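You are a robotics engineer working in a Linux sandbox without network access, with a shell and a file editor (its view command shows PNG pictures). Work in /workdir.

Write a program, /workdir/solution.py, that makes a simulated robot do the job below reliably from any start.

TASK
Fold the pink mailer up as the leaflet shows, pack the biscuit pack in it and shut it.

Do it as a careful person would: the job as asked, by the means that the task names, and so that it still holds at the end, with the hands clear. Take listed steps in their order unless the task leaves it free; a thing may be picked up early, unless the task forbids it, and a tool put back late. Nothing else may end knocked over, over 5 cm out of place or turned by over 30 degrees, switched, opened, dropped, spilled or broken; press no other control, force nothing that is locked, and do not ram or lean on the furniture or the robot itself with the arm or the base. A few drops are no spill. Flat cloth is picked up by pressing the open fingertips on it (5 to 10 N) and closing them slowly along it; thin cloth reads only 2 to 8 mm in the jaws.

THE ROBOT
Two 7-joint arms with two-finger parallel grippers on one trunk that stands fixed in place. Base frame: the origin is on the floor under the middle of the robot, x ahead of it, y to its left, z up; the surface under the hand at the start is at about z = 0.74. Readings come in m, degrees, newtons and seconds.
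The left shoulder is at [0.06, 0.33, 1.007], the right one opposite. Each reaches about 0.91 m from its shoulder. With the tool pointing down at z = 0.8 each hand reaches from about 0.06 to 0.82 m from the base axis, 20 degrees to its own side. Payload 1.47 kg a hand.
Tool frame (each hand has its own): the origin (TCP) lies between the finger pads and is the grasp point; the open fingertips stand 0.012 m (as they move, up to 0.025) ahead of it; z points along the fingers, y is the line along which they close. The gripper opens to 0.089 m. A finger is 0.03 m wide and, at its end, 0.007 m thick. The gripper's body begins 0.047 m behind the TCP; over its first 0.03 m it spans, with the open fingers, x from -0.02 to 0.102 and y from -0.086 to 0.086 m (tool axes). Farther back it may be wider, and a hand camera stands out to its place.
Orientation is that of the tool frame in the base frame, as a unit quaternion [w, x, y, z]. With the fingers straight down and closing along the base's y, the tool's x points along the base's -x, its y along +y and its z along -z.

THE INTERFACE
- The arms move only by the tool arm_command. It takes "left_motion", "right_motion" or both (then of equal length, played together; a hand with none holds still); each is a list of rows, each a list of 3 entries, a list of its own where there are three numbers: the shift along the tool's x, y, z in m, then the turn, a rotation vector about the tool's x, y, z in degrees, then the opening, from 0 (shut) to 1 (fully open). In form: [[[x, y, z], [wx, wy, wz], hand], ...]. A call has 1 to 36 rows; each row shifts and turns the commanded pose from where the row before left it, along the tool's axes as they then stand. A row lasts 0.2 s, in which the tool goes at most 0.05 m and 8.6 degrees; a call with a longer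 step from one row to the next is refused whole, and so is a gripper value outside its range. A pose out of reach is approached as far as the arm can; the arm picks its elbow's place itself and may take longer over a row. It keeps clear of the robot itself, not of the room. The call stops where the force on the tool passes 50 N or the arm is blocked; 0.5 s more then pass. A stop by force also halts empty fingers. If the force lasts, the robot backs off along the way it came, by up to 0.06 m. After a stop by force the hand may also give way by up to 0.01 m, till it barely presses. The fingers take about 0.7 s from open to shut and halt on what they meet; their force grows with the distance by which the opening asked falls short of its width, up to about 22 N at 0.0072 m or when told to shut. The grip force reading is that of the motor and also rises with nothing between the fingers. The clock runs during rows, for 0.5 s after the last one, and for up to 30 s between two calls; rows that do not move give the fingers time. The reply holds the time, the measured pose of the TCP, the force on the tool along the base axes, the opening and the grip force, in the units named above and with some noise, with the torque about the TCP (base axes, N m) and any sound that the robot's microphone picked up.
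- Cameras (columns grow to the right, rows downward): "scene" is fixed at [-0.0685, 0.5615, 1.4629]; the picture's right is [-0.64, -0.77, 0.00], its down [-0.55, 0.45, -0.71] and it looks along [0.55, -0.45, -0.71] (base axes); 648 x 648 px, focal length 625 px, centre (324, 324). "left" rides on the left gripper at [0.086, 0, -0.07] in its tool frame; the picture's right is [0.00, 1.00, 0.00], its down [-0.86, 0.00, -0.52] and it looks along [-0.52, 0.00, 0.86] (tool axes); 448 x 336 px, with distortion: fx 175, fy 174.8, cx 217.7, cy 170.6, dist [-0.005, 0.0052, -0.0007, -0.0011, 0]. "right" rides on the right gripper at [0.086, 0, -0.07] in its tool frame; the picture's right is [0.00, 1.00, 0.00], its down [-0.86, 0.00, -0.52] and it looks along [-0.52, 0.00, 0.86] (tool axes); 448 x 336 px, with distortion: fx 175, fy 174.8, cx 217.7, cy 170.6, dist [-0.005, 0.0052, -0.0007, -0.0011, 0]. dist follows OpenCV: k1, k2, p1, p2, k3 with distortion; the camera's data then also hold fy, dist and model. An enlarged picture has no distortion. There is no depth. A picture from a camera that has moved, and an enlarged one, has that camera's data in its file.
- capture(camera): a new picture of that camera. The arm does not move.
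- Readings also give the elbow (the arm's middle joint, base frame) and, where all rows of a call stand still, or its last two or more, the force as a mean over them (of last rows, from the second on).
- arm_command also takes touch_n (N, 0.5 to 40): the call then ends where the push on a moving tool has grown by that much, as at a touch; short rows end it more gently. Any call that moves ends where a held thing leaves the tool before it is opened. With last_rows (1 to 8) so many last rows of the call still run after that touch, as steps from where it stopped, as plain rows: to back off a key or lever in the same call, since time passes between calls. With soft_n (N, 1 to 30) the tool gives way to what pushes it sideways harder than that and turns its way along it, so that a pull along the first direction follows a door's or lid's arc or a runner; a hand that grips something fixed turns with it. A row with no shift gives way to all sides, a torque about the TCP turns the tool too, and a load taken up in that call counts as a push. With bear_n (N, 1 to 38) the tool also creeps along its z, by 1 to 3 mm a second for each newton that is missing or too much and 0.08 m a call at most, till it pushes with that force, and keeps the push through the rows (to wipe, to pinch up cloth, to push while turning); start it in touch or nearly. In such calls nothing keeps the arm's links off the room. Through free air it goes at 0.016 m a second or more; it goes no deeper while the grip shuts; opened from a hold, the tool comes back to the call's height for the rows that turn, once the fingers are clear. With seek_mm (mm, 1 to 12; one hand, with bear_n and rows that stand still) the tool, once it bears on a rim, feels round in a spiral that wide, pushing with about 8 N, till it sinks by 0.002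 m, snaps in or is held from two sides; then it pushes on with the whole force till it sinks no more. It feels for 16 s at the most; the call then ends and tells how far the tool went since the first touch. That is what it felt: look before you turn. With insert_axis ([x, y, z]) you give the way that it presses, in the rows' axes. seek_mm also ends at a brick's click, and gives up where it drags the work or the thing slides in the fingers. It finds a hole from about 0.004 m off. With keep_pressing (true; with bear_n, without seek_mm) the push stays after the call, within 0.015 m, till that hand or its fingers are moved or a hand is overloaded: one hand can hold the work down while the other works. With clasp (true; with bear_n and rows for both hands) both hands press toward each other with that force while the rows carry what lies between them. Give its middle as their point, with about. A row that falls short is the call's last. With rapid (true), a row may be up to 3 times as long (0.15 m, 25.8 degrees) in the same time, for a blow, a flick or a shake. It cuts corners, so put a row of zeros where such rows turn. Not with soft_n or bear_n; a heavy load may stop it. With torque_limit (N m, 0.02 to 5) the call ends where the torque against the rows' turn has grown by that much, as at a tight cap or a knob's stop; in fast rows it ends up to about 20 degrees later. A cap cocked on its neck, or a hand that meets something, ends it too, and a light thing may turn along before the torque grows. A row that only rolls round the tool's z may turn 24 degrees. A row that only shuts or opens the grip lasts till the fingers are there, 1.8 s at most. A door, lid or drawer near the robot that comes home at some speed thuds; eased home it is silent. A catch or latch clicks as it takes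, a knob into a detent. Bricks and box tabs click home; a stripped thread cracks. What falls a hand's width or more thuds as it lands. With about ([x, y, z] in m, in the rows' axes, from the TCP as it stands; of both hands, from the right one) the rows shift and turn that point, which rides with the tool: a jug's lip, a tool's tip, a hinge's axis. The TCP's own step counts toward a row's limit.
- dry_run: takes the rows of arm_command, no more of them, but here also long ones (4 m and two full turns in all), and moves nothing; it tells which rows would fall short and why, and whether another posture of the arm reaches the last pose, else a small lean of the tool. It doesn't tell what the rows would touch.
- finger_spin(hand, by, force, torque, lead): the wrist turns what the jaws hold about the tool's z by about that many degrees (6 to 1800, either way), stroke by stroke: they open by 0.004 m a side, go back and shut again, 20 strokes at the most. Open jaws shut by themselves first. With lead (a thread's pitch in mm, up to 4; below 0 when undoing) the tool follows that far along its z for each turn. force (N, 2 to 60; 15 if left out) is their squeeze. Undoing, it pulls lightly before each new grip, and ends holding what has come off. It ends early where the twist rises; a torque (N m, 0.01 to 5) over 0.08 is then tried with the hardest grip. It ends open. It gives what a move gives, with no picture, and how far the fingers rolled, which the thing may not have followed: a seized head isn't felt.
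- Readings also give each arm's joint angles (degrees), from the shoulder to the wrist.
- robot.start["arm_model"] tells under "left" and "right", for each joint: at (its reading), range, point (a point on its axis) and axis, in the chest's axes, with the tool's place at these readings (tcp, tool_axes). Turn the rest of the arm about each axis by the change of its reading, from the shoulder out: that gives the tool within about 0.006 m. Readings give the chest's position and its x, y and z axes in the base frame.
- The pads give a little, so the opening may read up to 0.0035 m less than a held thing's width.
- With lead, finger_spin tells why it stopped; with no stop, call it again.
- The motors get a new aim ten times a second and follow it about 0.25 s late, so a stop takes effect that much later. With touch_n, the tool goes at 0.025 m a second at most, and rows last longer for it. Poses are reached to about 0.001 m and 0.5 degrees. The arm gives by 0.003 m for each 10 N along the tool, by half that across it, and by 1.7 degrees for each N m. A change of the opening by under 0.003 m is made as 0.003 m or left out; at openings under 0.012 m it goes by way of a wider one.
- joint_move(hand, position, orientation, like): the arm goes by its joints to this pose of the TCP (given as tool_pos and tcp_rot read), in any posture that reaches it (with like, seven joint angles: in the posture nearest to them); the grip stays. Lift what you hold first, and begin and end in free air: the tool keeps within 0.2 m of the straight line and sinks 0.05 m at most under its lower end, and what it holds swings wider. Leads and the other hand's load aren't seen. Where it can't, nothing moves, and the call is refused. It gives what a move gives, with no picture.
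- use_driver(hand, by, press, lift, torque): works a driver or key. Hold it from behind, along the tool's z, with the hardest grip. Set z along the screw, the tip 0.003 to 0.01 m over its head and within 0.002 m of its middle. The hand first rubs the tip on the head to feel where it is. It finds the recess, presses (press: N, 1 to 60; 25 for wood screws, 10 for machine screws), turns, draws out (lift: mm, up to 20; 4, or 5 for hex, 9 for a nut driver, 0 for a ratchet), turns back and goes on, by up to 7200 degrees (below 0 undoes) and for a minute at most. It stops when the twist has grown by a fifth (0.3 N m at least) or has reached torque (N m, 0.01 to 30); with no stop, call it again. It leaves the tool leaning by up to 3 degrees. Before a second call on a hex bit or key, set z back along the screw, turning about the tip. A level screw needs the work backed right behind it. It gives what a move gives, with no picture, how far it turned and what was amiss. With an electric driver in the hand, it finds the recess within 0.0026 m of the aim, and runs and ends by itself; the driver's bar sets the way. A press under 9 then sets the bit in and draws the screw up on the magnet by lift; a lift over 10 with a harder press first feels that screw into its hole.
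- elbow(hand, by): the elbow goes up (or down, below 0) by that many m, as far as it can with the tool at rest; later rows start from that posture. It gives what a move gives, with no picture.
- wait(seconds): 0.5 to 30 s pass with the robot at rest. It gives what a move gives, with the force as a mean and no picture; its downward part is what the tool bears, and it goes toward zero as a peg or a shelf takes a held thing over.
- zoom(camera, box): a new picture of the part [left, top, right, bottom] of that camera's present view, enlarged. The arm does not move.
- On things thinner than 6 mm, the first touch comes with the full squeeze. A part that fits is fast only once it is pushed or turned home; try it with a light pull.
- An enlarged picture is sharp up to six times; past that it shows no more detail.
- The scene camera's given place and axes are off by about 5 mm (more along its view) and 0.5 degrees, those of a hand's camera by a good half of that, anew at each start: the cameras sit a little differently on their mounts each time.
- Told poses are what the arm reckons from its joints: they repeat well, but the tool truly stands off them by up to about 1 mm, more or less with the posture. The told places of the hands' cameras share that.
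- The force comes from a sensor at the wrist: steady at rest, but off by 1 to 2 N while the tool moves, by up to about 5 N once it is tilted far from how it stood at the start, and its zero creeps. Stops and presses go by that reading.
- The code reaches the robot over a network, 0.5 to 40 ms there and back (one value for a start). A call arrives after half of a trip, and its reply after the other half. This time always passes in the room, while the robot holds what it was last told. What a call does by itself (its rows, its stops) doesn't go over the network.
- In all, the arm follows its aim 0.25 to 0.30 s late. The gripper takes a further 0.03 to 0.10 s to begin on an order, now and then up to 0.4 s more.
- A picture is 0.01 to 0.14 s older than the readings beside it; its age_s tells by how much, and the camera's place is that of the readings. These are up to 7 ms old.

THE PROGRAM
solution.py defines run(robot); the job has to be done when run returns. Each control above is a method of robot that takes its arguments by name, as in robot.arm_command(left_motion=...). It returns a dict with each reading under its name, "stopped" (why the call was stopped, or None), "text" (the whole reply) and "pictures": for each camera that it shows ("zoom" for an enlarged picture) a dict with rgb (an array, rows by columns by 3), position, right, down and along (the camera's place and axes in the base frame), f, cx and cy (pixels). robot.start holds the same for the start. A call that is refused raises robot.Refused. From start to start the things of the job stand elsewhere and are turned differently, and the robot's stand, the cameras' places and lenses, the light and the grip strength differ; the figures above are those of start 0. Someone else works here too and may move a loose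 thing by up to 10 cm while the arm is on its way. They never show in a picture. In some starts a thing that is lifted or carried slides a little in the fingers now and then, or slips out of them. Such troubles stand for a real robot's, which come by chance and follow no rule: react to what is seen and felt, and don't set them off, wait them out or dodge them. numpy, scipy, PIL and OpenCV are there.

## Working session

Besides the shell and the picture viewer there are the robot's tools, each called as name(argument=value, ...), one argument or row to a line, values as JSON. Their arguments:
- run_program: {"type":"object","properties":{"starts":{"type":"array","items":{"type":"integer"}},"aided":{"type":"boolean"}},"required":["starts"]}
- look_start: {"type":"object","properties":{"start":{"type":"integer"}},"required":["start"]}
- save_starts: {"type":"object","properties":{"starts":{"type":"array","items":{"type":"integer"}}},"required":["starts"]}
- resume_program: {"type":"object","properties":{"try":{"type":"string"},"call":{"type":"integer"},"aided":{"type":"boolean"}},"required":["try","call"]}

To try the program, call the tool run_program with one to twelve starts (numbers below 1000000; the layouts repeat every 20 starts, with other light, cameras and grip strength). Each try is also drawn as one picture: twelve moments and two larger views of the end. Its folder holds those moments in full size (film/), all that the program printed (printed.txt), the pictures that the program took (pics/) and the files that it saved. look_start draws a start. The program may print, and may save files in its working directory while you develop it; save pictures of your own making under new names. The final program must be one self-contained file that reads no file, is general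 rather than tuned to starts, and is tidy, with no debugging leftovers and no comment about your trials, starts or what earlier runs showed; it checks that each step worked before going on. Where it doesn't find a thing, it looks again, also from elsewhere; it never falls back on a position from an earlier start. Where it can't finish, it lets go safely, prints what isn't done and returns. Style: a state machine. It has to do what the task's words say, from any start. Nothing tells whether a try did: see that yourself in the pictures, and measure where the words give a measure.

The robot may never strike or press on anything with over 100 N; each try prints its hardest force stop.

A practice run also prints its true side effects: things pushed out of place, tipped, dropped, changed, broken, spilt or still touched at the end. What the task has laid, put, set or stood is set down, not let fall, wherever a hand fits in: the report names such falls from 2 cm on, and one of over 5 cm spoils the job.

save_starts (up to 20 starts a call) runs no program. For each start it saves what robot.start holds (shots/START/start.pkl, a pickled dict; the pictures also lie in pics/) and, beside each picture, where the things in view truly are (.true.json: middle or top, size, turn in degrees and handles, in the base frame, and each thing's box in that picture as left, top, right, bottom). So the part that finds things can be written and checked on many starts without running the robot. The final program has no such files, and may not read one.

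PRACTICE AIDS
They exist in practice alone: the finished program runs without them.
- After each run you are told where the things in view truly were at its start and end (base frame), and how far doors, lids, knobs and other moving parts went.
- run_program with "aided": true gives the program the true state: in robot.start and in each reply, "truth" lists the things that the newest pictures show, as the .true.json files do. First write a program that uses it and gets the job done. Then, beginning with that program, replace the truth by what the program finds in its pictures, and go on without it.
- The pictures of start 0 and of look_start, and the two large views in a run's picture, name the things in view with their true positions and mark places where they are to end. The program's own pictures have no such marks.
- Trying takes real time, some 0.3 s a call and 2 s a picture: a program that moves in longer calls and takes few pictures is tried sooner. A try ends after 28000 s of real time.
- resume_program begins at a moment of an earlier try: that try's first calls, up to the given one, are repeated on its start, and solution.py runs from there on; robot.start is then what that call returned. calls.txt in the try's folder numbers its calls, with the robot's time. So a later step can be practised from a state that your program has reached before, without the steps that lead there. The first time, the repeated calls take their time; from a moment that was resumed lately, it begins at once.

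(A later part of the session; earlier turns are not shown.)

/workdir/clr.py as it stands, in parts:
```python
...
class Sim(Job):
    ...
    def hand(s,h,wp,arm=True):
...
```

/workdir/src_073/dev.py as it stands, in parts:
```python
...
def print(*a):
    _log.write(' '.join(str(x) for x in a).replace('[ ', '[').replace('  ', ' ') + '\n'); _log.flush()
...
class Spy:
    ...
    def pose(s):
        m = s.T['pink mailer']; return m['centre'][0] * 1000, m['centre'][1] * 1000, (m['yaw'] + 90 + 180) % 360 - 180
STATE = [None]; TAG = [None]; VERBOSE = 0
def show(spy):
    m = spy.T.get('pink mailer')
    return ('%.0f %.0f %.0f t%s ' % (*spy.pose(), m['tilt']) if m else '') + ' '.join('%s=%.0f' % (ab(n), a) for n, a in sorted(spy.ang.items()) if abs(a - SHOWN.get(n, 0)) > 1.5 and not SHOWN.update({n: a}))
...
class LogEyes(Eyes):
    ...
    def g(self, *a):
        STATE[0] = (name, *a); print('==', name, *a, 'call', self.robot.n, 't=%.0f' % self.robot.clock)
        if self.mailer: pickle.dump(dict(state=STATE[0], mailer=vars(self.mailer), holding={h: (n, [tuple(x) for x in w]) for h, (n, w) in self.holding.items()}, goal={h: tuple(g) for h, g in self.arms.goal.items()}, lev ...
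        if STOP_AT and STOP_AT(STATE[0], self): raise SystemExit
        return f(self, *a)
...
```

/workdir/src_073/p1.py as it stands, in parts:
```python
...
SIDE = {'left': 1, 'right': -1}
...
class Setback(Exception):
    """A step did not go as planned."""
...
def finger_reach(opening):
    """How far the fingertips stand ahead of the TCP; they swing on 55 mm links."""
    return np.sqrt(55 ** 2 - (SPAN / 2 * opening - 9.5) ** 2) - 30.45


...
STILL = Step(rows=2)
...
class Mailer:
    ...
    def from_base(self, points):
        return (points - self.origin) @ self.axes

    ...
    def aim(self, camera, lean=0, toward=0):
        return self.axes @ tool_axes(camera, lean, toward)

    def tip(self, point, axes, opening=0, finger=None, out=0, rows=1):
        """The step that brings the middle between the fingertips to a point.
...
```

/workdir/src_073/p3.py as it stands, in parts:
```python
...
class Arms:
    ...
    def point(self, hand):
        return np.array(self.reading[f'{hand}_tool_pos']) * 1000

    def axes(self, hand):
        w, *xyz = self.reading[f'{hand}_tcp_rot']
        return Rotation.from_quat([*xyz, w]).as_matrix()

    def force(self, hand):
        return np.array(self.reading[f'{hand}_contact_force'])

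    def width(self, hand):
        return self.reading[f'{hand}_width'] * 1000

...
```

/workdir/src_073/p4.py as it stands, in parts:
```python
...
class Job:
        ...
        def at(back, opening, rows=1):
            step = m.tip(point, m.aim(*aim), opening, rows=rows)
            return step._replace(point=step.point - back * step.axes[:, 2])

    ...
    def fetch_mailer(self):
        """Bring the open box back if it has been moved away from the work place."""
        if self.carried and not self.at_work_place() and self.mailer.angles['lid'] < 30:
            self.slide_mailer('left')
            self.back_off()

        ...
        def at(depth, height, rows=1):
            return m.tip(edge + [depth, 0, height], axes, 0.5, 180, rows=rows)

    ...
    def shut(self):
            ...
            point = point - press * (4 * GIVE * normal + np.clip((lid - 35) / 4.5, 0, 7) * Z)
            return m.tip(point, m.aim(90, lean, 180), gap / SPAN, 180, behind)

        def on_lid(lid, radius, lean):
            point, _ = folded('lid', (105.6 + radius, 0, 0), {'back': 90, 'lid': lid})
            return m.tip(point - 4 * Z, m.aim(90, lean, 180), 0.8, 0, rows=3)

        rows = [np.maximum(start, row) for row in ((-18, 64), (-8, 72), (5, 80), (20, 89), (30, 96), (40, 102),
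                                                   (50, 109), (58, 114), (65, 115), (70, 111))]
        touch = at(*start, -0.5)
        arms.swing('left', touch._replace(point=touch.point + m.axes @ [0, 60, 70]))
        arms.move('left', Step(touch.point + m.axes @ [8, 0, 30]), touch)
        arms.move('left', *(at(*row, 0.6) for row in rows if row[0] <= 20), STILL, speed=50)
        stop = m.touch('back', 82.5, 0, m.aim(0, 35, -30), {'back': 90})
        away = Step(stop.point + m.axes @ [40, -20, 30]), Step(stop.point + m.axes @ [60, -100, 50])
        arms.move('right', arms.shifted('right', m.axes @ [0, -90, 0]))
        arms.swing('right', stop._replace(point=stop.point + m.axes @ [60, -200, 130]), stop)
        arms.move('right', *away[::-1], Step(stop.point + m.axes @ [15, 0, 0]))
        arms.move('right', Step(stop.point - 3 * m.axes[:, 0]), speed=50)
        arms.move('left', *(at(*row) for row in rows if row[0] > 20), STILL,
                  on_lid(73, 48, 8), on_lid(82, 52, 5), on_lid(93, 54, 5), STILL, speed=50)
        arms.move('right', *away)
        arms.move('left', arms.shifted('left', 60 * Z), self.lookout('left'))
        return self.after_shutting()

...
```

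```bash
cd /workdir && ls runs/074_start168/ | tail -150 | tr '\n' ' '; ls runs/074_start168/film; sed -n '712,735p' runs/074_start168/calls.txt | cut -c1-260; cat pv.py mont.py
```

```text
v190.pkl v195.pkl v196.pkl v218.pkl v219.pkl v228.pkl v229.pkl v234.pkl v235.pkl v247.pkl v248.pkl v249.pkl v254.pkl v255.pkl v263.pkl v264.pkl v268.pkl v277.pkl v278.pkl v287.pkl v294.pkl v295.pkl v297.pkl v309.pkl v310.pkl v311.pkl v316.pkl v317.pkl v325.pkl v326.pkl v330.pkl v339.pkl v340.pkl v349.pkl v350.pkl v354.pkl v355.pkl v371.pkl v372.pkl v373.pkl v378.pkl v379.pkl v387.pkl v388.pkl v392.pkl v406.pkl v416.pkl v417.pkl v418.pkl v423.pkl v424.pkl v432.pkl v433.pkl v446.pkl v453.pkl v468.pkl v469.pkl v470.pkl v475.pkl v476.pkl v484.pkl v485.pkl v489.pkl v503.pkl v513.pkl v514.pkl v515.pkl v520.pkl v521.pkl v529.pkl v530.pkl v542.pkl v543.pkl v555.pkl v556.pkl v557.pkl v562.pkl v563.pkl v571.pkl v572.pkl v576.pkl v586.pkl v593.pkl v605.pkl v606.pkl v607.pkl v612.pkl v613.pkl v621.pkl v622.pkl v626.pkl v636.pkl v637.pkl v644.pkl v648.pkl v651.pkl v653.pkl v661.pkl v666.pkl v674.pkl v675.pkl v676.pkl v677.pkl v678.pkl v679.pkl v696.pkl v697.pkl v698.pkl v703.pkl v704.pkl v713.pkl v714.pkl v731.pkl v732.pkl v737.pkl v738.pkl v739.pkl v744.pkl v745.pkl v746.pkl v751.pkl v752.pkl v753.pkl v758.pkl v759.pkl v760.pkl v765.pkl v766.pkl v767.pkl v772.pkl v773.pkl v774.pkl v779.pkl v780.pkl v781.pkl v786.pkl v787.pkl v788.pkl v793.pkl v794.pkl v795.pkl v800.pkl v801.pkl v802.pkl v807.pkl v808.pkl v809.pkl v814.pkl v815.pkl v816.pkl 00_0s.png
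01_54s.png
02_103s.png
03_164s.png
04_253s.png
05_406s.png
06_670s.png
07_833s.png
08_1044s.png
09_1285s.png
10_1580s.png
11_1917s.png
712 1464.0 s arm_command
713 1464.0 s zoom
714 1464.0 s zoom
715 1469.9 s joint_move
716 1471.0 s arm_command
717 1472.2 s arm_command
718 1473.1 s arm_command
719 1474.2 s arm_command
720 1477.8 s joint_move
721 1478.5 s arm_command
722 1480.8 s arm_command
723 1481.8 s arm_command
724 1488.0 s arm_command
725 1489.6 s arm_command
726 1490.6 s arm_command
727 1493.3 s arm_command
728 1495.9 s wait
729 1499.3 s joint_move
730 1500.0 s arm_command
731 1500.0 s zoom
732 1500.0 s zoom
733 1508.8 s joint_move
734 1509.5 s arm_command
735 1511.1 s joint_move
"""pv.py cols width run/vNNN.pkl ... -> v/a.png (with the true model drawn if -t)"""
import sys,pickle,numpy as np,cv2
a=sys.argv[1:]; cols,w=int(a[0]),int(a[1]); ims=[]
for f in a[2:]:
    d=pickle.load(open(f,'rb')); im=d['pic']['rgb'][:,:,::-1].copy()
    im=cv2.resize(im,(w,w*3//4),interpolation=cv2.INTER_AREA); cv2.putText(im,f.split('/')[-1][:-4]+' '+d['cam'][0]+' '+' '.join(d['state']),(4,16),0,.5,(0,255,255),1); ims.append(im)
while len(ims)%cols: ims.append(ims[0]*0)
cv2.imwrite('v/a.png',np.vstack([np.hstack(ims[i:i+cols]) for i in range(0,len(ims),cols)]))
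import sys, cv2, numpy as np
def mont(files, out, cols, w=None):
    ims=[cv2.imread(f) if isinstance(f,str) else f for f in files]
    if w: ims=[cv2.resize(i,(w,int(i.shape[0]*w/i.shape[1])),interpolation=cv2.INTER_AREA if w<i.shape[1] else cv2.INTER_CUBIC) for i in ims]
    H=max(i.shape[0] for i in ims); W=max(i.shape[1] for i in ims)
    rows=(len(ims)+cols-1)//cols
    M=np.zeros((rows*H,cols*W,3),np.uint8)
    for k,i in enumerate(ims):
        M[k//cols*H:k//cols*H+i.shape[0],k%cols*W:k%cols*W+i.shape[1]]=i
    cv2.imwrite(out,M)
if __name__=='__main__':
    mont(sys.argv[4:],sys.argv[1],int(sys.argv[2]),int(sys.argv[3]) or None)
```

```bash
cd /workdir && python pv.py 2 448 runs/074_start168/v713.pkl runs/074_start168/v714.pkl runs/074_start168/v731.pkl runs/074_start168/v732.pkl
```

```text
(no output)
```

View /workdir/v/a.png

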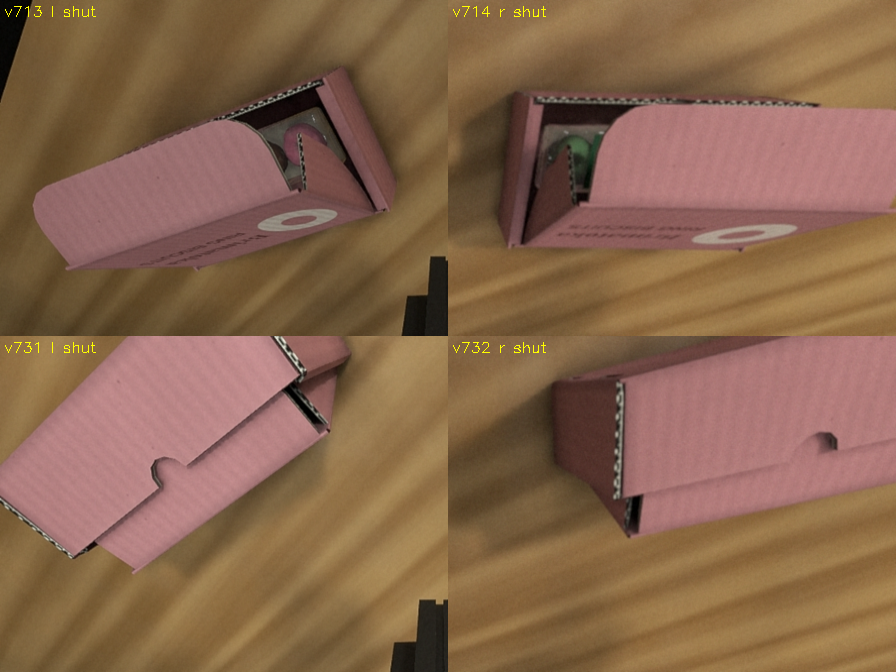

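```bash
cd /workdir; sed -i "s/self.mailer.angles\['lid'\] < 30/self.mailer.angles['lid'] < 10/" src/p4.py; cat > h5.py <<'E'
def HOOK(job):
    """stop part way through the main shut move, then log the retry step by step"""
    done = set(); arms = job.arms; mv = arms.move
    def move(hand, *steps, **k):
        if STATE[0] == ('shut',) and not done and len(steps) >= 9:
            done.add(1); print('!! inject'); mv(hand, *steps[:NSTEP], **k); raise Setback('injected')
        if done and STATE[0] == ('shut',) and job.tries[('shut',)] > 1 and LOG:
            for st in steps:
                mv(hand, st, **k); job.robot.capture(camera='scene'); m = job.mailer
                print('    ', hand[0], job.robot.n, m.from_base(arms.point(hand) + arms.goal[hand].axes[:, 2] * finger_reach(arms.goal[hand].opening)), 'w%.0f' % arms.width(hand), *[(m.axes.T @ arms.force(x)).round() for x in SIDE], show(job.robot))
        else: mv(hand, *steps, **k)
    arms.move = move
E
./B "$(cat h5.py)" 'NSTEP=5; LOG=1' 'RESUME="/workdir/runs/073_start163/s389.pkl"' 'STOP_AT=lambda s,j: j.tries[s]>2'
```

```text
(no output)
```

resume_program(
  try="073_start163",
  call=389,
  aided=true,
)

```text
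start 163: the program ran to its end; ended at 958 s after 123 calls; force stops 0; side effects: none; picture: runs/075_start163/film.png
truly, at the start (base frame, m): pink mailer middle [0.411, 0.172, 0.741], turned -96.0 degrees; biscuit pack middle [0.588, -0.084, 0.75], turned 129.0 degrees; pink mailer inside top [0.415, 0.172, 0.743], turned -96.0 degrees; pink mailer right inner wall middle [0.393, -0.006, 0.741], turned to 0.0 degrees (shut 90.0, open 0.0); pink mailer right wall top middle [0.396, 0.023, 0.741], turned to 0.0 degrees (shut 90.0, open 0.0); pink mailer right back ear middle [0.477, 0.052, 0.741], turned to 0.0 degrees (shut 90.0, open 0.0); pink mailer right outer wall middle [0.399, 0.053, 0.741], turned to -0.0 degrees (shut 90.0, open 0.0); pink mailer right lid wing middle [0.557, 0.055, 0.741], turned to 0.0 degrees (shut 90.0, open 0.0); pink mailer right front ear middle [0.323, 0.068, 0.741], turned to -0.0 degrees (shut 90.0, open 0.0); pink mailer left wall top middle [0.426, 0.321, 0.741], turned to 0.0 degrees (shut 90.0, open 0.0); pink mailer left outer wall middle [0.423, 0.291, 0.741], turned to -0.0 degrees (shut 90.0, open 0.0); pink mailer left inner wall middle [0.429, 0.35, 0.741], turned to 0.0 degrees (shut 90.0, open 0.0); pink mailer left front ear middle [0.345, 0.292, 0.741], turned to -0.0 degrees (shut 90.0, open 0.0); pink mailer back wall middle [0.49, 0.164, 0.741], turned to -0.0 degrees (shut 90.0, open 0.0); pink mailer left back ear middle [0.5, 0.276, 0.741], turned to 0.0 degrees (shut 90.0, open 0.0); pink mailer lid middle [0.567, 0.156, 0.741], turned to -0.0 degrees (shut 90.0, open 0.0)
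truly, at the end (base frame, m): pink mailer middle [0.411, 0.204, 0.741], turned -117.0 degrees; biscuit pack middle [0.408, 0.209, 0.753], turned 62.0 degrees; pink mailer inside top [0.414, 0.202, 0.743], turned -117.0 degrees; pink mailer left wall top middle [0.452, 0.284, 0.795], turned to 81.4 degrees (shut 90.0, open 0.0); pink mailer left front ear middle [0.425, 0.298, 0.767], turned to 89.4 degrees (shut 90.0, open 0.0); pink mailer left outer wall middle [0.453, 0.287, 0.768], turned to 89.5 degrees (shut 90.0, open 0.0); pink mailer left inner wall middle [0.45, 0.281, 0.77], turned to 97.8 degrees (shut 90.0, open 0.0); pink mailer left lid wing middle [0.448, 0.275, 0.773], turned to 94.1 degrees (shut 90.0, open 0.0); pink mailer left back ear middle [0.478, 0.271, 0.766], turned to 89.5 degrees (shut 90.0, open 0.0); pink mailer front wall middle [0.364, 0.228, 0.768], turned to 89.4 degrees (shut 90.0, open 0.0); pink mailer lid middle [0.411, 0.203, 0.792], turned to 91.5 degrees (shut 90.0, open 0.0); pink mailer tuck flap middle [0.366, 0.226, 0.767], turned to 88.0 degrees (shut 90.0, open 0.0); pink mailer right wall top middle [0.37, 0.123, 0.795], turned to 80.9 degrees (shut 90.0, open 0.0); pink mailer right back ear middle [0.396, 0.11, 0.766], turned to 89.5 degrees (shut 90.0, open 0.0); pink mailer right outer wall middle [0.368, 0.12, 0.768], turned to 89.5 degrees (shut 90.0, open 0.0); pink mailer right inner wall middle [0.372, 0.127, 0.77], turned to 98.2 degrees (shut 90.0, open 0.0)
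truly, parts that move: pink mailer right inner wall turns from 90 (shut) to 0 (open) degrees: 0 at the start, 0 to 109.3 on the way, 98.2 at the end; pink mailer right wall top turns from 90 (shut) to 0 (open) degrees: 0 at the start, 0 to 97.8 on the way, 80.9 at the end; pink mailer right back ear turns from 90 (shut) to 0 (open) degrees: 0 at the start, -38.7 to 163.1 on the way, 89.5 at the end; pink mailer right outer wall turns from 90 (shut) to 0 (open) degrees: -0 at the start, -0.1 to 90.6 on the way, 89.5 at the end; pink mailer right lid wing turns from 90 (shut) to 0 (open) degrees: 0 at the start, 0 to 161.8 on the way, 96 at the end; pink mailer right front ear turns from 90 (shut) to 0 (open) degrees: -0 at the start, -24.5 to 160.2 on the way, 89.5 at the end; pink mailer left wall top turns from 90 (shut) to 0 (open) degrees: 0 at the start, 0 to 99.2 on the way, 81.4 at the end; pink mailer left outer wall turns from 90 (shut) to 0 (open) degrees: -0 at the start, -0 to 90.5 on the way, 89.5 at the end
```

```bash
cd /workdir && cut -c1-200 runs/075_start163/log.txt
```

```text
== shut call 389 t=792
 look 391 433 192 -26 e[0.2 -0.6 -0.6] 2434/530 L=-26-1 T=55+3
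!! inject
Setback in "shut": injected
 search True 410 430 195 -26 e[-3.4 0.2 -0.8] 850/92 B=91-2 F=89+2 LO=90+1 LW=94+34 L=37+4 RO=90+4 RW=96+2 T=61+1
   l 413 [10.3 159.6 214.9] w0 [0. 0. -0.] [-0. -0. -1.] 430 195 -26 t0 B=91 F=89 LBE=90 LFE=90 LI=98 LO=90 LT=81 LW=94 L=37 RBE=90 RFE=90 RI=98 RO=90 RT=81 RW=96 T=61
   r 416 [ 9.7 -159.6 215.3] w0 [0. 0. 0.] [-0. -1. -0.] 430 195 -26 t0 
 look 418 430 195 -26 e[0.3 -1. -0.8] 2900/620 RO=90+1 B=91+1 F=89+0 T=61+3 LO=90-1 LW=94+0 L=37-1 RW=96-0
   l 421 [-151.2 232.7 235.8] w0 [0. 0. 0.] [-0. -1. -1.] 430 195 -26 t0 
   r 424 [128.6 -320.4 256.3] w0 [0. -0. -0.] [-0. -0. -1.] 430 195 -26 t0 
== shut call 424 t=866
   l 427 [10. 159.9 215.1] w0 [1. 0. -0.] [-0. -1. -1.] 430 195 -26 t0 
   r 430 [ 9.7 -159.4 215. ] w0 [0. 0. -0.] [-0. -1. -1.] 430 195 -26 t0 
 look 432 430 195 -26 e[0.6 -1. -0.8] 2766/519 L=37-1 T=61+4
   l 435 [-20.  59.8 207. ] w31 [0. 0. -0.] [-1. -1. -1.] 430 195 -26 t0 
   l 437 [-11.7  0.7 166.3] w31 [0. -0. -0.] [-0. -0. -0.] 430 195 -26 t0 
   l 439 [-19.7  0.5 136.1] w31 [0. 0. 0.] [-1. -1. -0.] 430 195 -26 t0 
   l 441 [-19.6  0.4 136.5] w31 [0. 0. -0.] [-0. -0. -0.] 430 195 -26 t0 
   r 443 [ 9.9 -249.9 214.5] w0 [1. 0. -0.] [-0. -1. -1.] 430 195 -26 t0 
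   r 446 [126.8 -200.4 161.7] w0 [0. 0. 0.] [-0. -1. -1.] 430 195 -26 t0 
   r 448 [126.3 -99.8 81.2] w0 [0. -0. 0.] [0. -0. -0.] 430 195 -26 t0 
   r 450 [107.5 -20.  62.5] w0 [0. -0. 0.] [-0. -1. -1.] 430 195 -26 t0 
   r 452 [81.9 -0.5 31.8] w0 [0. -0. 0.] [-0. -1. -1.] 430 195 -26 t0 
   r 454 [63.5 -0. 30.4] w0 [0. -0. 0.] [0. -1. -1.] 427 196 -26 t0 
   l 456 [-19.  0.1 133.2] w31 [-1. 0. 1.] [0. -1. -1.] 428 196 -27 t0 T=66
   l 458 [-18.3  0.2 130.5] w31 [-1. -0. 1.] [0. -0. -1.] 428 196 -27 t0 T=72
   l 460 [-16.5  0.4 126.9] w31 [-2. -0. 2.] [1. -1. -1.] 428 196 -27 t1 L=39 T=80
   l 462 [-13.9  0.4 123.7] w32 [-3. -0. 3.] [2. -0. -1.] 428 196 -27 t1 T=91
   l 464 [-11.8  0.5 120.3] w32 [-3. -0. 4.] [3. -0. -1.] 428 196 -27 t2 L=41 T=99
   l 466 [-13.6  0.4 113. ] w32 [-4. -0. 4.] [3. -0. -1.] 428 196 -27 t2 L=46 T=106
   l 468 [-18.  0.4 94.4] w36 [-5. -0. 4.] [4. -1. -1.] 429 195 -27 t3 L=58 T=113
   l 470 [-18.4  0.2 79.5] w41 [-6. 0. 3.] [4. -1. -1.] 431 194 -27 t0 L=65 T=118
   l 472 [-17.  -0.1 67.3] w48 [-5. -1. 2.] [5. -1. -1.] 432 193 -27 t0 L=73
   l 474 [-16.3  0.4 60. ] w54 [-5. -0. 3.] [5. -1. -1.] 432 194 -27 t0 L=77 T=114
   l 476 [-16.3  0.4 60. ] w54 [-4. 0. 2.] [5. -1. -1.] 432 194 -27 t0 
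   l 478 [-27.7  0.2 61. ] w71 [0. -0. -0.] [-0. -1. -1.] 415 202 -27 t1 F=88 T=107
   l 480 [-33.8 -0.3 58.3] w73 [-0. -0. 4.] [-0. -1. -1.] 411 203 -27 t0 T=101
   l 482 [-32.8 -0.  56.9] w74 [-3. -1. 23.] [-0. -1. -1.] 411 203 -27 t0 F=90
   l 484 [-32.8 -0.  56.9] w74 [-3. -1. 23.] [-0. -1. -1.] 411 203 -27 t0 
   r 486 [106.2 -20.2 61.8] w0 [-3. -1. 23.] [-0. -1. -1.] 411 203 -27 t0 
   r 488 [126.2 -100.5  81.2] w0 [-3. -1. 23.] [-0. -0. -1.] 411 203 -27 t0 
 STOP 489 stopped in row 2 (left hand): the held thing left the tool; the commanded pose is now the measured one
   l 491 [-36.3 -0.4 105.6] w71 [0. 0. -0.] [-0. -0. -1.] 410 204 -27 t0 L=76
   l 493 [10.5 160.5 215. ] w0 [0. 0. 0.] [0. -1. -1.] 410 204 -27 t0 
   r 497 [ 9.9 -159.9 215. ] w0 [0. -0. 0.] [-0. -1. -1.] 410 204 -27 t0 
 look 499 410 204 -27 e[1.9 -0.6 -0.4] 1963/538 L=76+0 T=100+18?
== press_lid call 499 t=924
 look 508 411 204 -27 e[0.6 -1. -0.4] 2997/231 L=92+2 T=88-6
The mailer is folded, packed and shut.
end t=958 411 204 -27 t0 L=92 T=88
```

```bash
cd /workdir && cat > h5.py <<'E'
def HOOK(job):
    """stop part way through the main shut move, then log the retry step by step"""
    done = set(); arms = job.arms; mv = arms.move
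    def move(hand, *steps, **k):
        if NSTEP and STATE[0] == ('shut',) and not done and len(steps) >= 9:
            done.add(1); print('!! inject'); mv(hand, *steps[:NSTEP], **k); raise Setback('injected')
        if (not NSTEP or job.tries[('shut',)] > 1) and STATE[0] == ('shut',) and LOG and hand == 'left' and len(steps) > 2:
            for st in steps:
                mv(hand, st, **k); job.robot.capture(camera='scene'); m = job.mailer; g = arms.goal[hand]
                mid = arms.point(hand) + g.axes[:, 2] * finger_reach(g.opening); y = g.axes[:, 1] * np.sign(g.axes[:, 1] @ m.axes[:, 0]) * arms.width(hand) / 2
                print('    ', hand[0], job.robot.n, 'front', m.from_base(mid - y)[::2], 'rear', m.from_base(mid + y)[::2], 'give', (m.axes.T @ (arms.point(hand) - g.point))[::2], *[(m.axes.T @ arms.force(x)).round()[::2] for x in SIDE], 'du%.0f' % m.from_base(np.r_[job.robot.pose()[:2], 0])[0], show(job.robot))
        else: mv(hand, *steps, **k)
    arms.move = move
E
./B "$(cat h5.py)" 'NSTEP=0; LOG=1' 'RESUME="/workdir/runs/073_start163/s389.pkl"' 'STOP_AT=lambda s,j: j.tries[s]>2'
```

```text
(no output)
```

resume_program(
  try="073_start163",
  call=389,
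  aided=true,
)

```text
start 163: the program ran to its end; ended at 852 s after 53 calls; force stops 0; side effects: none; picture: runs/076_start163/film.png
truly, at the start (base frame, m): pink mailer middle [0.411, 0.172, 0.741], turned -96.0 degrees; biscuit pack middle [0.588, -0.084, 0.75], turned 129.0 degrees; pink mailer inside top [0.415, 0.172, 0.743], turned -96.0 degrees; pink mailer right inner wall middle [0.393, -0.006, 0.741], turned to 0.0 degrees (shut 90.0, open 0.0); pink mailer right wall top middle [0.396, 0.023, 0.741], turned to 0.0 degrees (shut 90.0, open 0.0); pink mailer right back ear middle [0.477, 0.052, 0.741], turned to 0.0 degrees (shut 90.0, open 0.0); pink mailer right outer wall middle [0.399, 0.053, 0.741], turned to -0.0 degrees (shut 90.0, open 0.0); pink mailer right lid wing middle [0.557, 0.055, 0.741], turned to 0.0 degrees (shut 90.0, open 0.0); pink mailer right front ear middle [0.323, 0.068, 0.741], turned to -0.0 degrees (shut 90.0, open 0.0); pink mailer left wall top middle [0.426, 0.321, 0.741], turned to 0.0 degrees (shut 90.0, open 0.0); pink mailer left outer wall middle [0.423, 0.291, 0.741], turned to -0.0 degrees (shut 90.0, open 0.0); pink mailer left inner wall middle [0.429, 0.35, 0.741], turned to 0.0 degrees (shut 90.0, open 0.0); pink mailer left front ear middle [0.345, 0.292, 0.741], turned to -0.0 degrees (shut 90.0, open 0.0); pink mailer back wall middle [0.49, 0.164, 0.741], turned to -0.0 degrees (shut 90.0, open 0.0); pink mailer left back ear middle [0.5, 0.276, 0.741], turned to 0.0 degrees (shut 90.0, open 0.0); pink mailer lid middle [0.567, 0.156, 0.741], turned to -0.0 degrees (shut 90.0, open 0.0)
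truly, at the end (base frame, m): pink mailer middle [0.427, 0.195, 0.741], turned -117.0 degrees; biscuit pack middle [0.425, 0.2, 0.753], turned 63.0 degrees; pink mailer inside top [0.431, 0.194, 0.743], turned -117.0 degrees; pink mailer left wall top middle [0.468, 0.276, 0.795], turned to 81.3 degrees (shut 90.0, open 0.0); pink mailer left front ear middle [0.441, 0.29, 0.767], turned to 89.5 degrees (shut 90.0, open 0.0); pink mailer left outer wall middle [0.469, 0.279, 0.768], turned to 89.5 degrees (shut 90.0, open 0.0); pink mailer left inner wall middle [0.466, 0.273, 0.77], turned to 97.8 degrees (shut 90.0, open 0.0); pink mailer left lid wing middle [0.464, 0.267, 0.773], turned to 94.1 degrees (shut 90.0, open 0.0); pink mailer front wall middle [0.38, 0.219, 0.768], turned to 89.1 degrees (shut 90.0, open 0.0); pink mailer tuck flap middle [0.383, 0.218, 0.767], turned to 88.3 degrees (shut 90.0, open 0.0); pink mailer lid middle [0.428, 0.195, 0.792], turned to 91.2 degrees (shut 90.0, open 0.0); pink mailer right wall top middle [0.387, 0.115, 0.795], turned to 80.9 degrees (shut 90.0, open 0.0); pink mailer right outer wall middle [0.386, 0.112, 0.768], turned to 89.5 degrees (shut 90.0, open 0.0); pink mailer right inner wall middle [0.389, 0.118, 0.77], turned to 98.3 degrees (shut 90.0, open 0.0); pink mailer right lid wing middle [0.392, 0.124, 0.773], turned to 96.0 degrees (shut 90.0, open 0.0); pink mailer right front ear middle [0.36, 0.128, 0.767], turned to 89.4 degrees (shut 90.0, open 0.0)
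truly, parts that move: pink mailer right inner wall turns from 90 (shut) to 0 (open) degrees: 0 at the start, 0 to 98.3 on the way, 98.3 at the end; pink mailer right wall top turns from 90 (shut) to 0 (open) degrees: 0 at the start, 0 to 80.9 on the way, 80.9 at the end; pink mailer right back ear turns from 90 (shut) to 0 (open) degrees: 0 at the start, 0 to 89.4 on the way, 89.4 at the end; pink mailer right outer wall turns from 90 (shut) to 0 (open) degrees: -0 at the start, -0 to 89.5 on the way, 89.5 at the end; pink mailer right lid wing turns from 90 (shut) to 0 (open) degrees: 0 at the start, 0 to 96 on the way, 96 at the end; pink mailer right front ear turns from 90 (shut) to 0 (open) degrees: -0 at the start, -0 to 89.5 on the way, 89.4 at the end; pink mailer left wall top turns from 90 (shut) to 0 (open) degrees: 0 at the start, 0 to 81.3 on the way, 81.3 at the end; pink mailer left outer wall turns from 90 (shut) to 0 (open) degrees: -0 at the start, -0 to 89.5 on the way, 89.5 at the end
```

```bash
cd /workdir && cut -c1-200 runs/076_start163/log.txt
```

```text
== shut call 389 t=792
 look 391 433 192 -26 e[0.3 -0.7 -0.6] 2445/518 L=-26-1 T=55+3
   l 396 front [69.8 170.3] rear [97.4 165.8] give [0.4 0.3] [1. 2.] [-0. -0.] du-0 433 192 -26 t0 B=90 F=89 LBE=90 LFE=89 LI=98 LO=90 LT=81 LW=94 L=-16 RBE=89 RFE=89 RI=98 RO=90 RT=81 RW=96 T=59
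   l 398 front [47. 167.9] rear [74.9 165. ] give [-0.1 0.7] [1. 1.] [0. -1.] du-3 431 194 -26 t0 L=-8 T=67
   l 400 front [20.8 159.9] rear [48.8 159.1] give [0.6 1.4] [0. 3.] [0. -0.] du-2 431 193 -26 t0 L=5 T=77
   l 402 front [-8.7 142.6] rear [19.8 144.2] give [-0.1 1.2] [-2. 5.] [-0. -0.] du-2 431 193 -26 t0 L=23 T=87
   l 404 front [-9. 142.7] rear [18.9 144.3] give [-0.6 1.3] [-1. 4.] [-0. -0.] du-2 431 193 -26 t0 
   l 411 front [-19.9 128.2] rear [ 8.4 131.5] give [-0.7 2.3] [-3. 6.] [1. -1.] du-2 431 193 -26 t0 L=32 T=99
   l 413 front [-30.4 110.6] rear [ 1.6 116.2] give [-1.5 1.6] [-4. 5.] [3. 0.] du-1 433 193 -26 t0 L=44 T=105
   l 415 front [-37.4 90.4] rear [-1.5 98.1] give [-3.  0.3] [-6. 5.] [4. 0.] du1 434 192 -27 t0 L=57 T=112
   l 417 front [-39.8 74.9] rear [0.6 83.4] give [-3.6 -0.5] [-7. 4.] [6. -0.] du3 436 191 -27 t0 L=66 T=114
   l 419 front [-41.4 61.7] rear [3.1 71.2] give [-4.3 -1.2] [-7. 2.] [6. -0.] du3 436 191 -27 t0 L=74
   l 421 front [-44.2 55.2] rear [8.7 66.4] give [-3.1 0.9] [-5. 7.] [5. -0.] du3 436 191 -27 t0 L=78 T=108
   l 423 front [-44.2 55.2] rear [8.7 66.4] give [-3.1 0.9] [-6. 7.] [6. -0.] du3 436 191 -27 t0 
   l 425 front [-62.8 56.7] rear [7.7 66.6] give [0.6 0.5] [0. -0.] [-0. -1.] du-4 430 194 -27 t0 T=100
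   l 427 front [-68.1 55.4] rear [3.6 61.7] give [1.9 2.3] [2. 4.] [0. -0.] du-5 429 195 -27 t0 L=80
   l 429 front [-69.6 47.5] rear [2.6 53.8] give [3.4 4.5] [3. 6.] [0. -0.] du-5 429 195 -27 t0 L=90 T=89
   l 431 front [-69.7 47.5] rear [2.5 53.8] give [3.3 4.5] [3. 6.] [0. -0.] du-5 429 195 -27 t0 
 look 438 427 195 -27 e[0.7 0. -0. ] 2885/332 L=91+2 T=88-1?
The mailer is folded, packed and shut.
end t=852 427 195 -27 t0 
```

```bash
cd /workdir && for d in runs/056_* runs/057_*; do echo "# $d"; sed -n '/== shut/,$p' $d/log.txt | cut -c1-150 | head -40; done
```

```text
# runs/056_start38
== shut call 262 t=565
 look 265 413 204 -25 e[0.5 -0.5 -0.1] 2127/556 L=-25-2 T=55+2
  tip [83.6  0.2 169. ] w28 [1. -0. 0.] [-0. 1. -0.] 412 205 -25 t0 B=90 F=89 LBE=90 LFE=89 LI=98 LO=90 LT=81 LW=96 L=-16 RBE=89 RFE=89 RI=98 RO=90 RT
  tip [61.  0.2 167.2] w28 [1. -1. 2.] [-0. 1. -0.] 411 205 -25 t0 L=-7 T=66
  tip [34.2  0.1 159.7] w28 [0. -1. 3.] [-0. 1. -0.] 411 205 -25 t0 L=6 T=76
  tip [ 5.5  0.5 144.4] w28 [-1. -1. 4.] [-0. 0. -0.] 412 205 -25 t0 L=23 T=85
  tip [ 5.5  0.5 144.3] w28 [-1. -1. 4.] [-0. 0. -0.] 412 205 -25 t0 
  tip [-5.4  0.2 130.4] w28 [-3. -1. 6.] [2. 1. -0.] 412 205 -25 t0 L=32 T=99
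  tip [-14.9  0.6 115.1] w32 [-4. -0. 5.] [2. 1. 0.] 412 205 -25 t0 L=43 T=106
  tip [-18.2  0.1 98. ] w36 [-3. -0. 3.] [3. 1. 0.] 412 205 -25 t0 L=47 T=114
  tip [-16.2  0.2 86.9] w41 [-3. -2. 6.] [3. 1. 0.] 412 205 -25 t0 L=50 T=120
  tip [-14.5  0.2 76.7] w48 [-3. -1. 7.] [3. 1. 0.] 412 205 -25 t0 L=54
  tip [-13.7  0.8 69. ] w54 [-3. -1. 8.] [3. 1. -0.] 412 205 -25 t0 L=59
  tip [-31.7  0.9 60.7] w72 [1. -1. 4.] [-0. 1. -0.] 406 208 -25 t0 L=66 T=87
  tip [-35.5  0.5 53.8] w71 [-0. 1. 3.] [-0. 1. -0.] 406 208 -25 t0 L=79 T=67
  tip [-32.7  0.6 47.6] w73 [2. -2. 10.] [-0. 1. -0.] 406 208 -25 t0 L=84 T=58
  tip [-32.7  0.6 47.6] w73 [2. -2. 10.] [-0. 1. 0.] 406 208 -25 t0 
 STOP 304 stopped in row 2 (left hand): the held thing left the tool; the commanded pose is now the measured one
 look 309 409 209 -26 e[0.6 -0. -0.2] 2537/208 L=48-0 T=62+1
== shut call 309 t=609
end t=609 409 209 -26 t0 L=48 T=62
# runs/057_start38
== shut call 262 t=565
 look 265 413 204 -25 e[0.8 -0.4 -0.2] 2179/642 L=-25-1 T=55+2
  tip [84.1 -0.1 168.8] w28 [1. -1. 1.] [-0. 0. -0.] 412 204 -25 t0 B=90 F=89 LBE=90 LFE=90 LI=98 LO=90 LT=81 LW=96 L=-16 RBE=90 RFE=89 RI=98 RO=90 RT
  tip [61.  0.5 167.2] w28 [1. -1. 2.] [-0. 0. -0.] 412 205 -25 t0 L=-8 T=66
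  tip [34.4  0.4 159.2] w28 [0. -0. 3.] [-0. 1. -0.] 412 205 -25 t0 L=5 T=78
  tip [ 5.6  0.2 143.9] w28 [-1. -1. 4.] [-0. 1. -0.] 412 205 -25 t0 L=23 T=87
  tip [ 5.6  0.2 143.9] w28 [-1. -1. 4.] [-0. 1. -0.] 412 205 -25 t0 
  tip [-5.8  0.1 130.1] w28 [-3. -1. 6.] [1. 1. 0.] 412 205 -25 t0 L=32 T=99
  tip [-14.6  0.5 114. ] w32 [-4. 1. 6.] [3. 1. -0.] 414 204 -25 t0 L=44 T=104
  tip [-18.8  0.4 94.3] w36 [-5. -0. 4.] [3. 1. 0.] 414 204 -25 t0 L=54 T=114
  tip [-16.9  0.5 81.2] w41 [-3. 1. 3.] [3. 1. -1.] 413 205 -25 t0 L=56 T=122
  tip [-14.7 -0.  70.7] w48 [-2. -1. 8.] [2. 1. -0.] 412 204 -25 t0 L=61
  tip [-13.5  0.4 62.8] w54 [-2. -0. 7.] [2. 1. 0.] 412 204 -25 t0 L=67 T=124
  tip [-13.5  0.4 62.8] w54 [-2. -0. 7.] [3. 1. 0.] 412 204 -25 t0 
  tip [-25.8  0.3 58.8] w72 [0. -0. 6.] [1. 1. 0.] 412 205 -26 t0 T=103
  tip [-33.2  0.  52.2] w72 [1. -2. 4.] [-0. 1. -0.] 408 206 -26 t0 L=81 T=97
  tip [-34.  0.3 44.2] w72 [1. -1. 7.] [-0. 1. -0.] 408 206 -26 t0 L=91 T=88
  tip [-34.1  0.3 44.2] w72 [1. -1. 7.] [-0. 1. -0.] 408 206 -26 t0 
 look 310 407 207 -26 e[0.4 -0.3 0.2] 2890/288 L=91+2 T=88-1?
The mailer is folded, packed and shut.
end t=618 407 207 -26 t0 
```

```bash
cd /workdir && python - <<'E'
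s=open('src/p4.py').read()
s=s.replace("(50, 109), (58, 114), (65, 115), (70, 111))]","(50, 109), (58, 114), (65, 115))]")
s=s.replace("""        arms.move('left', *(at(*row) for row in rows if row[0] > 20), STILL,
                  on_lid(73, 48, 8), on_lid(82, 52, 5), on_lid(93, 54, 5), STILL, speed=50)
""","""        flap_in = m.tip((-42, 0, 58.5), m.aim(90, 5, 180), 0.61, 180, rows=2)
        arms.move('left', *(at(*row) for row in rows if row[0] > 20), flap_in, STILL,
                  on_lid(77, 48, 3), on_lid(83, 52, 4), on_lid(93, 54, 5), STILL, speed=50)
""")
open('src/p4.py','w').write(s)
E
./B "$(cat h5.py)" 'NSTEP=0; LOG=1' 'RESUME="/workdir/runs/073_start163/s389.pkl"' 'STOP_AT=lambda s,j: j.tries[s]>2'
```

```text
(no output)
```

resume_program(
  try="073_start163",
  call=389,
  aided=true,
)

```text
start 163: the program ran to its end; ended at 853 s after 53 calls; force stops 0; side effects: none; picture: runs/077_start163/film.png
truly, at the start (base frame, m): pink mailer middle [0.411, 0.172, 0.741], turned -96.0 degrees; biscuit pack middle [0.588, -0.084, 0.75], turned 129.0 degrees; pink mailer inside top [0.415, 0.172, 0.743], turned -96.0 degrees; pink mailer right inner wall middle [0.393, -0.006, 0.741], turned to 0.0 degrees (shut 90.0, open 0.0); pink mailer right wall top middle [0.396, 0.023, 0.741], turned to 0.0 degrees (shut 90.0, open 0.0); pink mailer right back ear middle [0.477, 0.052, 0.741], turned to 0.0 degrees (shut 90.0, open 0.0); pink mailer right outer wall middle [0.399, 0.053, 0.741], turned to -0.0 degrees (shut 90.0, open 0.0); pink mailer right lid wing middle [0.557, 0.055, 0.741], turned to 0.0 degrees (shut 90.0, open 0.0); pink mailer right front ear middle [0.323, 0.068, 0.741], turned to -0.0 degrees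 (shut 90.0, open 0.0); pink mailer left wall top middle [0.426, 0.321, 0.741], turned to 0.0 degrees (shut 90.0, open 0.0); pink mailer left outer wall middle [0.423, 0.291, 0.741], turned to -0.0 degrees (shut 90.0, open 0.0); pink mailer left inner wall middle [0.429, 0.35, 0.741], turned to 0.0 degrees (shut 90.0, open 0.0); pink mailer left front ear middle [0.345, 0.292, 0.741], turned to -0.0 degrees (shut 90.0, open 0.0); pink mailer back wall middle [0.49, 0.164, 0.741], turned to -0.0 degrees (shut 90.0, open 0.0); pink mailer left back ear middle [0.5, 0.276, 0.741], turned to 0.0 degrees (shut 90.0, open 0.0); pink mailer lid middle [0.567, 0.156, 0.741], turned to -0.0 degrees (shut 90.0, open 0.0)
truly, at the end (base frame, m): pink mailer middle [0.421, 0.199, 0.741], turned -116.0 degrees; biscuit pack middle [0.419, 0.203, 0.753], turned 63.0 degrees; pink mailer inside top [0.425, 0.197, 0.743], turned -116.0 degrees; pink mailer left wall top middle [0.461, 0.28, 0.795], turned to 81.3 degrees (shut 90.0, open 0.0); pink mailer left front ear middle [0.434, 0.293, 0.767], turned to 89.4 degrees (shut 90.0, open 0.0); pink mailer left outer wall middle [0.463, 0.282, 0.768], turned to 89.5 degrees (shut 90.0, open 0.0); pink mailer left inner wall middle [0.46, 0.276, 0.77], turned to 97.8 degrees (shut 90.0, open 0.0); pink mailer left lid wing middle [0.457, 0.271, 0.773], turned to 94.1 degrees (shut 90.0, open 0.0); pink mailer front wall middle [0.374, 0.222, 0.768], turned to 89.1 degrees (shut 90.0, open 0.0); pink mailer tuck flap middle [0.376, 0.221, 0.767], turned to 88.3 degrees (shut 90.0, open 0.0); pink mailer lid middle [0.421, 0.199, 0.792], turned to 91.2 degrees (shut 90.0, open 0.0); pink mailer right wall top middle [0.381, 0.118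, 0.795], turned to 80.9 degrees (shut 90.0, open 0.0); pink mailer right outer wall middle [0.38, 0.115, 0.768], turned to 89.5 degrees (shut 90.0, open 0.0); pink mailer right inner wall middle [0.383, 0.121, 0.77], turned to 98.3 degrees (shut 90.0, open 0.0); pink mailer right lid wing middle [0.386, 0.127, 0.773], turned to 96.0 degrees (shut 90.0, open 0.0); pink mailer back wall middle [0.468, 0.176, 0.768], turned to 91.4 degrees (shut 90.0, open 0.0)
truly, parts that move: pink mailer right inner wall turns from 90 (shut) to 0 (open) degrees: 0 at the start, 0 to 98.3 on the way, 98.3 at the end; pink mailer right wall top turns from 90 (shut) to 0 (open) degrees: 0 at the start, 0 to 80.9 on the way, 80.9 at the end; pink mailer right back ear turns from 90 (shut) to 0 (open) degrees: 0 at the start, 0 to 89.4 on the way, 89.4 at the end; pink mailer right outer wall turns from 90 (shut) to 0 (open) degrees: -0 at the start, -0 to 89.5 on the way, 89.5 at the end; pink mailer right lid wing turns from 90 (shut) to 0 (open) degrees: 0 at the start, 0 to 96 on the way, 96 at the end; pink mailer right front ear turns from 90 (shut) to 0 (open) degrees: -0 at the start, -0 to 89.5 on the way, 89.4 at the end; pink mailer left wall top turns from 90 (shut) to 0 (open) degrees: 0 at the start, 0 to 81.3 on the way, 81.3 at the end; pink mailer left outer wall turns from 90 (shut) to 0 (open) degrees: -0 at the start, -0 to 89.5 on the way, 89.5 at the end
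```

```bash
cd /workdir && cut -c1-140 runs/077_start163/log.txt; ./B "$(cat h5.py)" 'NSTEP=5; LOG=1' 'RESUME="/workdir/runs/073_start163/s389.pkl"' 'STOP_AT=lambda s,j: j.tries[s]>2'
```

```text
== shut call 389 t=792
 look 391 433 192 -26 e[0.3 -0.7 -0.6] 2451/510 L=-26-1 T=55+3
   l 396 front [69.1 170.4] rear [96.7 165.9] give [-0.3 0.4] [1. 1.] [-0. -1.] du-1 432 192 -26 t0 B=90 F=89 LBE=90 LFE=89 LI=98 LO=90 LT=8
   l 398 front [47.1 167.6] rear [75. 164.7] give [-0.  0.4] [1. 2.] [0. -1.] du-2 431 193 -26 t0 L=-8 T=68
   l 400 front [19.3 159.4] rear [47.3 158.6] give [-0.9 0.9] [1. 2.] [-0. -0.] du-2 431 193 -26 t0 L=6 T=77
   l 402 front [-9.1 143. ] rear [18.8 144.6] give [-0.8 1.6] [-1. 4.] [-0. -1.] du-2 431 193 -26 t0 L=23 T=85
   l 404 front [-9.2 142.9] rear [18.7 144.5] give [-0.9 1.5] [-1. 4.] [-0. -0.] du-2 431 193 -26 t0 
   l 411 front [-20.6 128.4] rear [ 7.7 131.7] give [-1.4 2.5] [-2. 6.] [2. -1.] du-2 432 193 -26 t0 L=32 T=97
   l 413 front [-31.4 110.3] rear [ 0.6 115.9] give [-2.5 1.3] [-5. 6.] [3. -1.] du-2 432 194 -26 t0 L=44 T=106
   l 415 front [-37.8 90.6] rear [-1.9 98.3] give [-3.4 0.5] [-6. 5.] [4. -0.] du0 434 193 -27 t0 L=56 T=113
   l 417 front [-40.4 74.9] rear [-0. 83.4] give [-4.2 -0.5] [-7. 4.] [5. -0.] du2 435 192 -26 t0 L=66 T=115
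   l 419 front [-41.3 61.3] rear [3.2 70.8] give [-4.2 -1.6] [-7. 2.] [7. -0.] du3 436 191 -26 t0 L=74
   l 421 front [-45.  60.6] rear [11.5 65.6] give [-1.7 2.3] [-5. 7.] [5. -1.] du2 435 192 -27 t0 T=110
   l 423 front [-45.1 60.6] rear [11.5 65.6] give [-1.8 2.3] [-5. 7.] [5. -1.] du2 435 192 -27 t0 
   l 425 front [-63.6 60.9] rear [7.5 64.6] give [1.3 1.7] [1. 2.] [0. -1.] du-7 428 196 -26 t0 T=101
   l 427 front [-68.8 55.7] rear [2.5 60.7] give [1.2 2.3] [2. 4.] [0. -1.] du-10 425 197 -26 t0 L=80 T=98
   l 429 front [-71.  46.9] rear [0.7 53.2] give [1.7 3.9] [1. 7.] [0. -0.] du-12 423 198 -26 t0 L=91 T=88
   l 431 front [-70.9 46.9] rear [0.8 53.2] give [1.8 3.9] [1. 7.] [-0. -0.] du-12 423 198 -26 t0 
 look 438 421 199 -26 e[2.6 -0.8 -0.8] 2002/590 L=91+0 T=88+23?
The mailer is folded, packed and shut.
end t=853 421 199 -26 t0 
```

resume_program(
  try="073_start163",
  call=389,
  aided=true,
)

```text
start 163: the program ran to its end; ended at 929 s after 87 calls; force stops 0; side effects: none; picture: runs/078_start163/film.png
truly, at the start (base frame, m): pink mailer middle [0.411, 0.172, 0.741], turned -96.0 degrees; biscuit pack middle [0.588, -0.084, 0.75], turned 129.0 degrees; pink mailer inside top [0.415, 0.172, 0.743], turned -96.0 degrees; pink mailer right inner wall middle [0.393, -0.006, 0.741], turned to 0.0 degrees (shut 90.0, open 0.0); pink mailer right wall top middle [0.396, 0.023, 0.741], turned to 0.0 degrees (shut 90.0, open 0.0); pink mailer right back ear middle [0.477, 0.052, 0.741], turned to 0.0 degrees (shut 90.0, open 0.0); pink mailer right outer wall middle [0.399, 0.053, 0.741], turned to -0.0 degrees (shut 90.0, open 0.0); pink mailer right lid wing middle [0.557, 0.055, 0.741], turned to 0.0 degrees (shut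 90.0, open 0.0); pink mailer right front ear middle [0.323, 0.068, 0.741], turned to -0.0 degrees (shut 90.0, open 0.0); pink mailer left wall top middle [0.426, 0.321, 0.741], turned to 0.0 degrees (shut 90.0, open 0.0); pink mailer left outer wall middle [0.423, 0.291, 0.741], turned to -0.0 degrees (shut 90.0, open 0.0); pink mailer left inner wall middle [0.429, 0.35, 0.741], turned to 0.0 degrees (shut 90.0, open 0.0); pink mailer left front ear middle [0.345, 0.292, 0.741], turned to -0.0 degrees (shut 90.0, open 0.0); pink mailer back wall middle [0.49, 0.164, 0.741], turned to -0.0 degrees (shut 90.0, open 0.0); pink mailer left back ear middle [0.5, 0.276, 0.741], turned to 0.0 degrees (shut 90.0, open 0.0); pink mailer lid middle [0.567, 0.156, 0.741], turned to -0.0 degrees (shut 90.0, open 0.0)
truly, at the end (base frame, m): pink mailer middle [0.421, 0.199, 0.741], turned -117.0 degrees; biscuit pack middle [0.419, 0.204, 0.753], turned 62.0 degrees; pink mailer inside top [0.425, 0.197, 0.743], turned -117.0 degrees; pink mailer left wall top middle [0.463, 0.279, 0.795], turned to 81.3 degrees (shut 90.0, open 0.0); pink mailer left front ear middle [0.436, 0.293, 0.767], turned to 89.5 degrees (shut 90.0, open 0.0); pink mailer left outer wall middle [0.464, 0.282, 0.768], turned to 89.5 degrees (shut 90.0, open 0.0); pink mailer left inner wall middle [0.461, 0.276, 0.77], turned to 97.8 degrees (shut 90.0, open 0.0); pink mailer left lid wing middle [0.458, 0.271, 0.773], turned to 94.1 degrees (shut 90.0, open 0.0); pink mailer front wall middle [0.374, 0.223, 0.768], turned to 89.1 degrees (shut 90.0, open 0.0); pink mailer tuck flap middle [0.377, 0.222, 0.767], turned to 88.3 degrees (shut 90.0, open 0.0); pink mailer lid middle [0.421, 0.199,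 0.792], turned to 91.2 degrees (shut 90.0, open 0.0); pink mailer right wall top middle [0.38, 0.119, 0.795], turned to 80.9 degrees (shut 90.0, open 0.0); pink mailer right outer wall middle [0.378, 0.116, 0.768], turned to 89.5 degrees (shut 90.0, open 0.0); pink mailer right inner wall middle [0.382, 0.122, 0.77], turned to 98.2 degrees (shut 90.0, open 0.0); pink mailer right lid wing middle [0.385, 0.128, 0.773], turned to 96.0 degrees (shut 90.0, open 0.0); pink mailer back wall middle [0.467, 0.175, 0.768], turned to 91.4 degrees (shut 90.0, open 0.0)
truly, parts that move: pink mailer right inner wall turns from 90 (shut) to 0 (open) degrees: 0 at the start, 0 to 98.3 on the way, 98.2 at the end; pink mailer right wall top turns from 90 (shut) to 0 (open) degrees: 0 at the start, 0 to 80.9 on the way, 80.9 at the end; pink mailer right back ear turns from 90 (shut) to 0 (open) degrees: 0 at the start, 0 to 89.4 on the way, 89.4 at the end; pink mailer right outer wall turns from 90 (shut) to 0 (open) degrees: -0 at the start, -0 to 89.5 on the way, 89.5 at the end; pink mailer right lid wing turns from 90 (shut) to 0 (open) degrees: 0 at the start, 0 to 96 on the way, 96 at the end; pink mailer right front ear turns from 90 (shut) to 0 (open) degrees: -0 at the start, -0 to 89.5 on the way, 89.5 at the end; pink mailer left wall top turns from 90 (shut) to 0 (open) degrees: 0 at the start, 0 to 81.3 on the way, 81.3 at the end; pink mailer left outer wall turns from 90 (shut) to 0 (open) degrees: -0 at the start, -0 to 89.5 on the way, 89.5 at the end
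```

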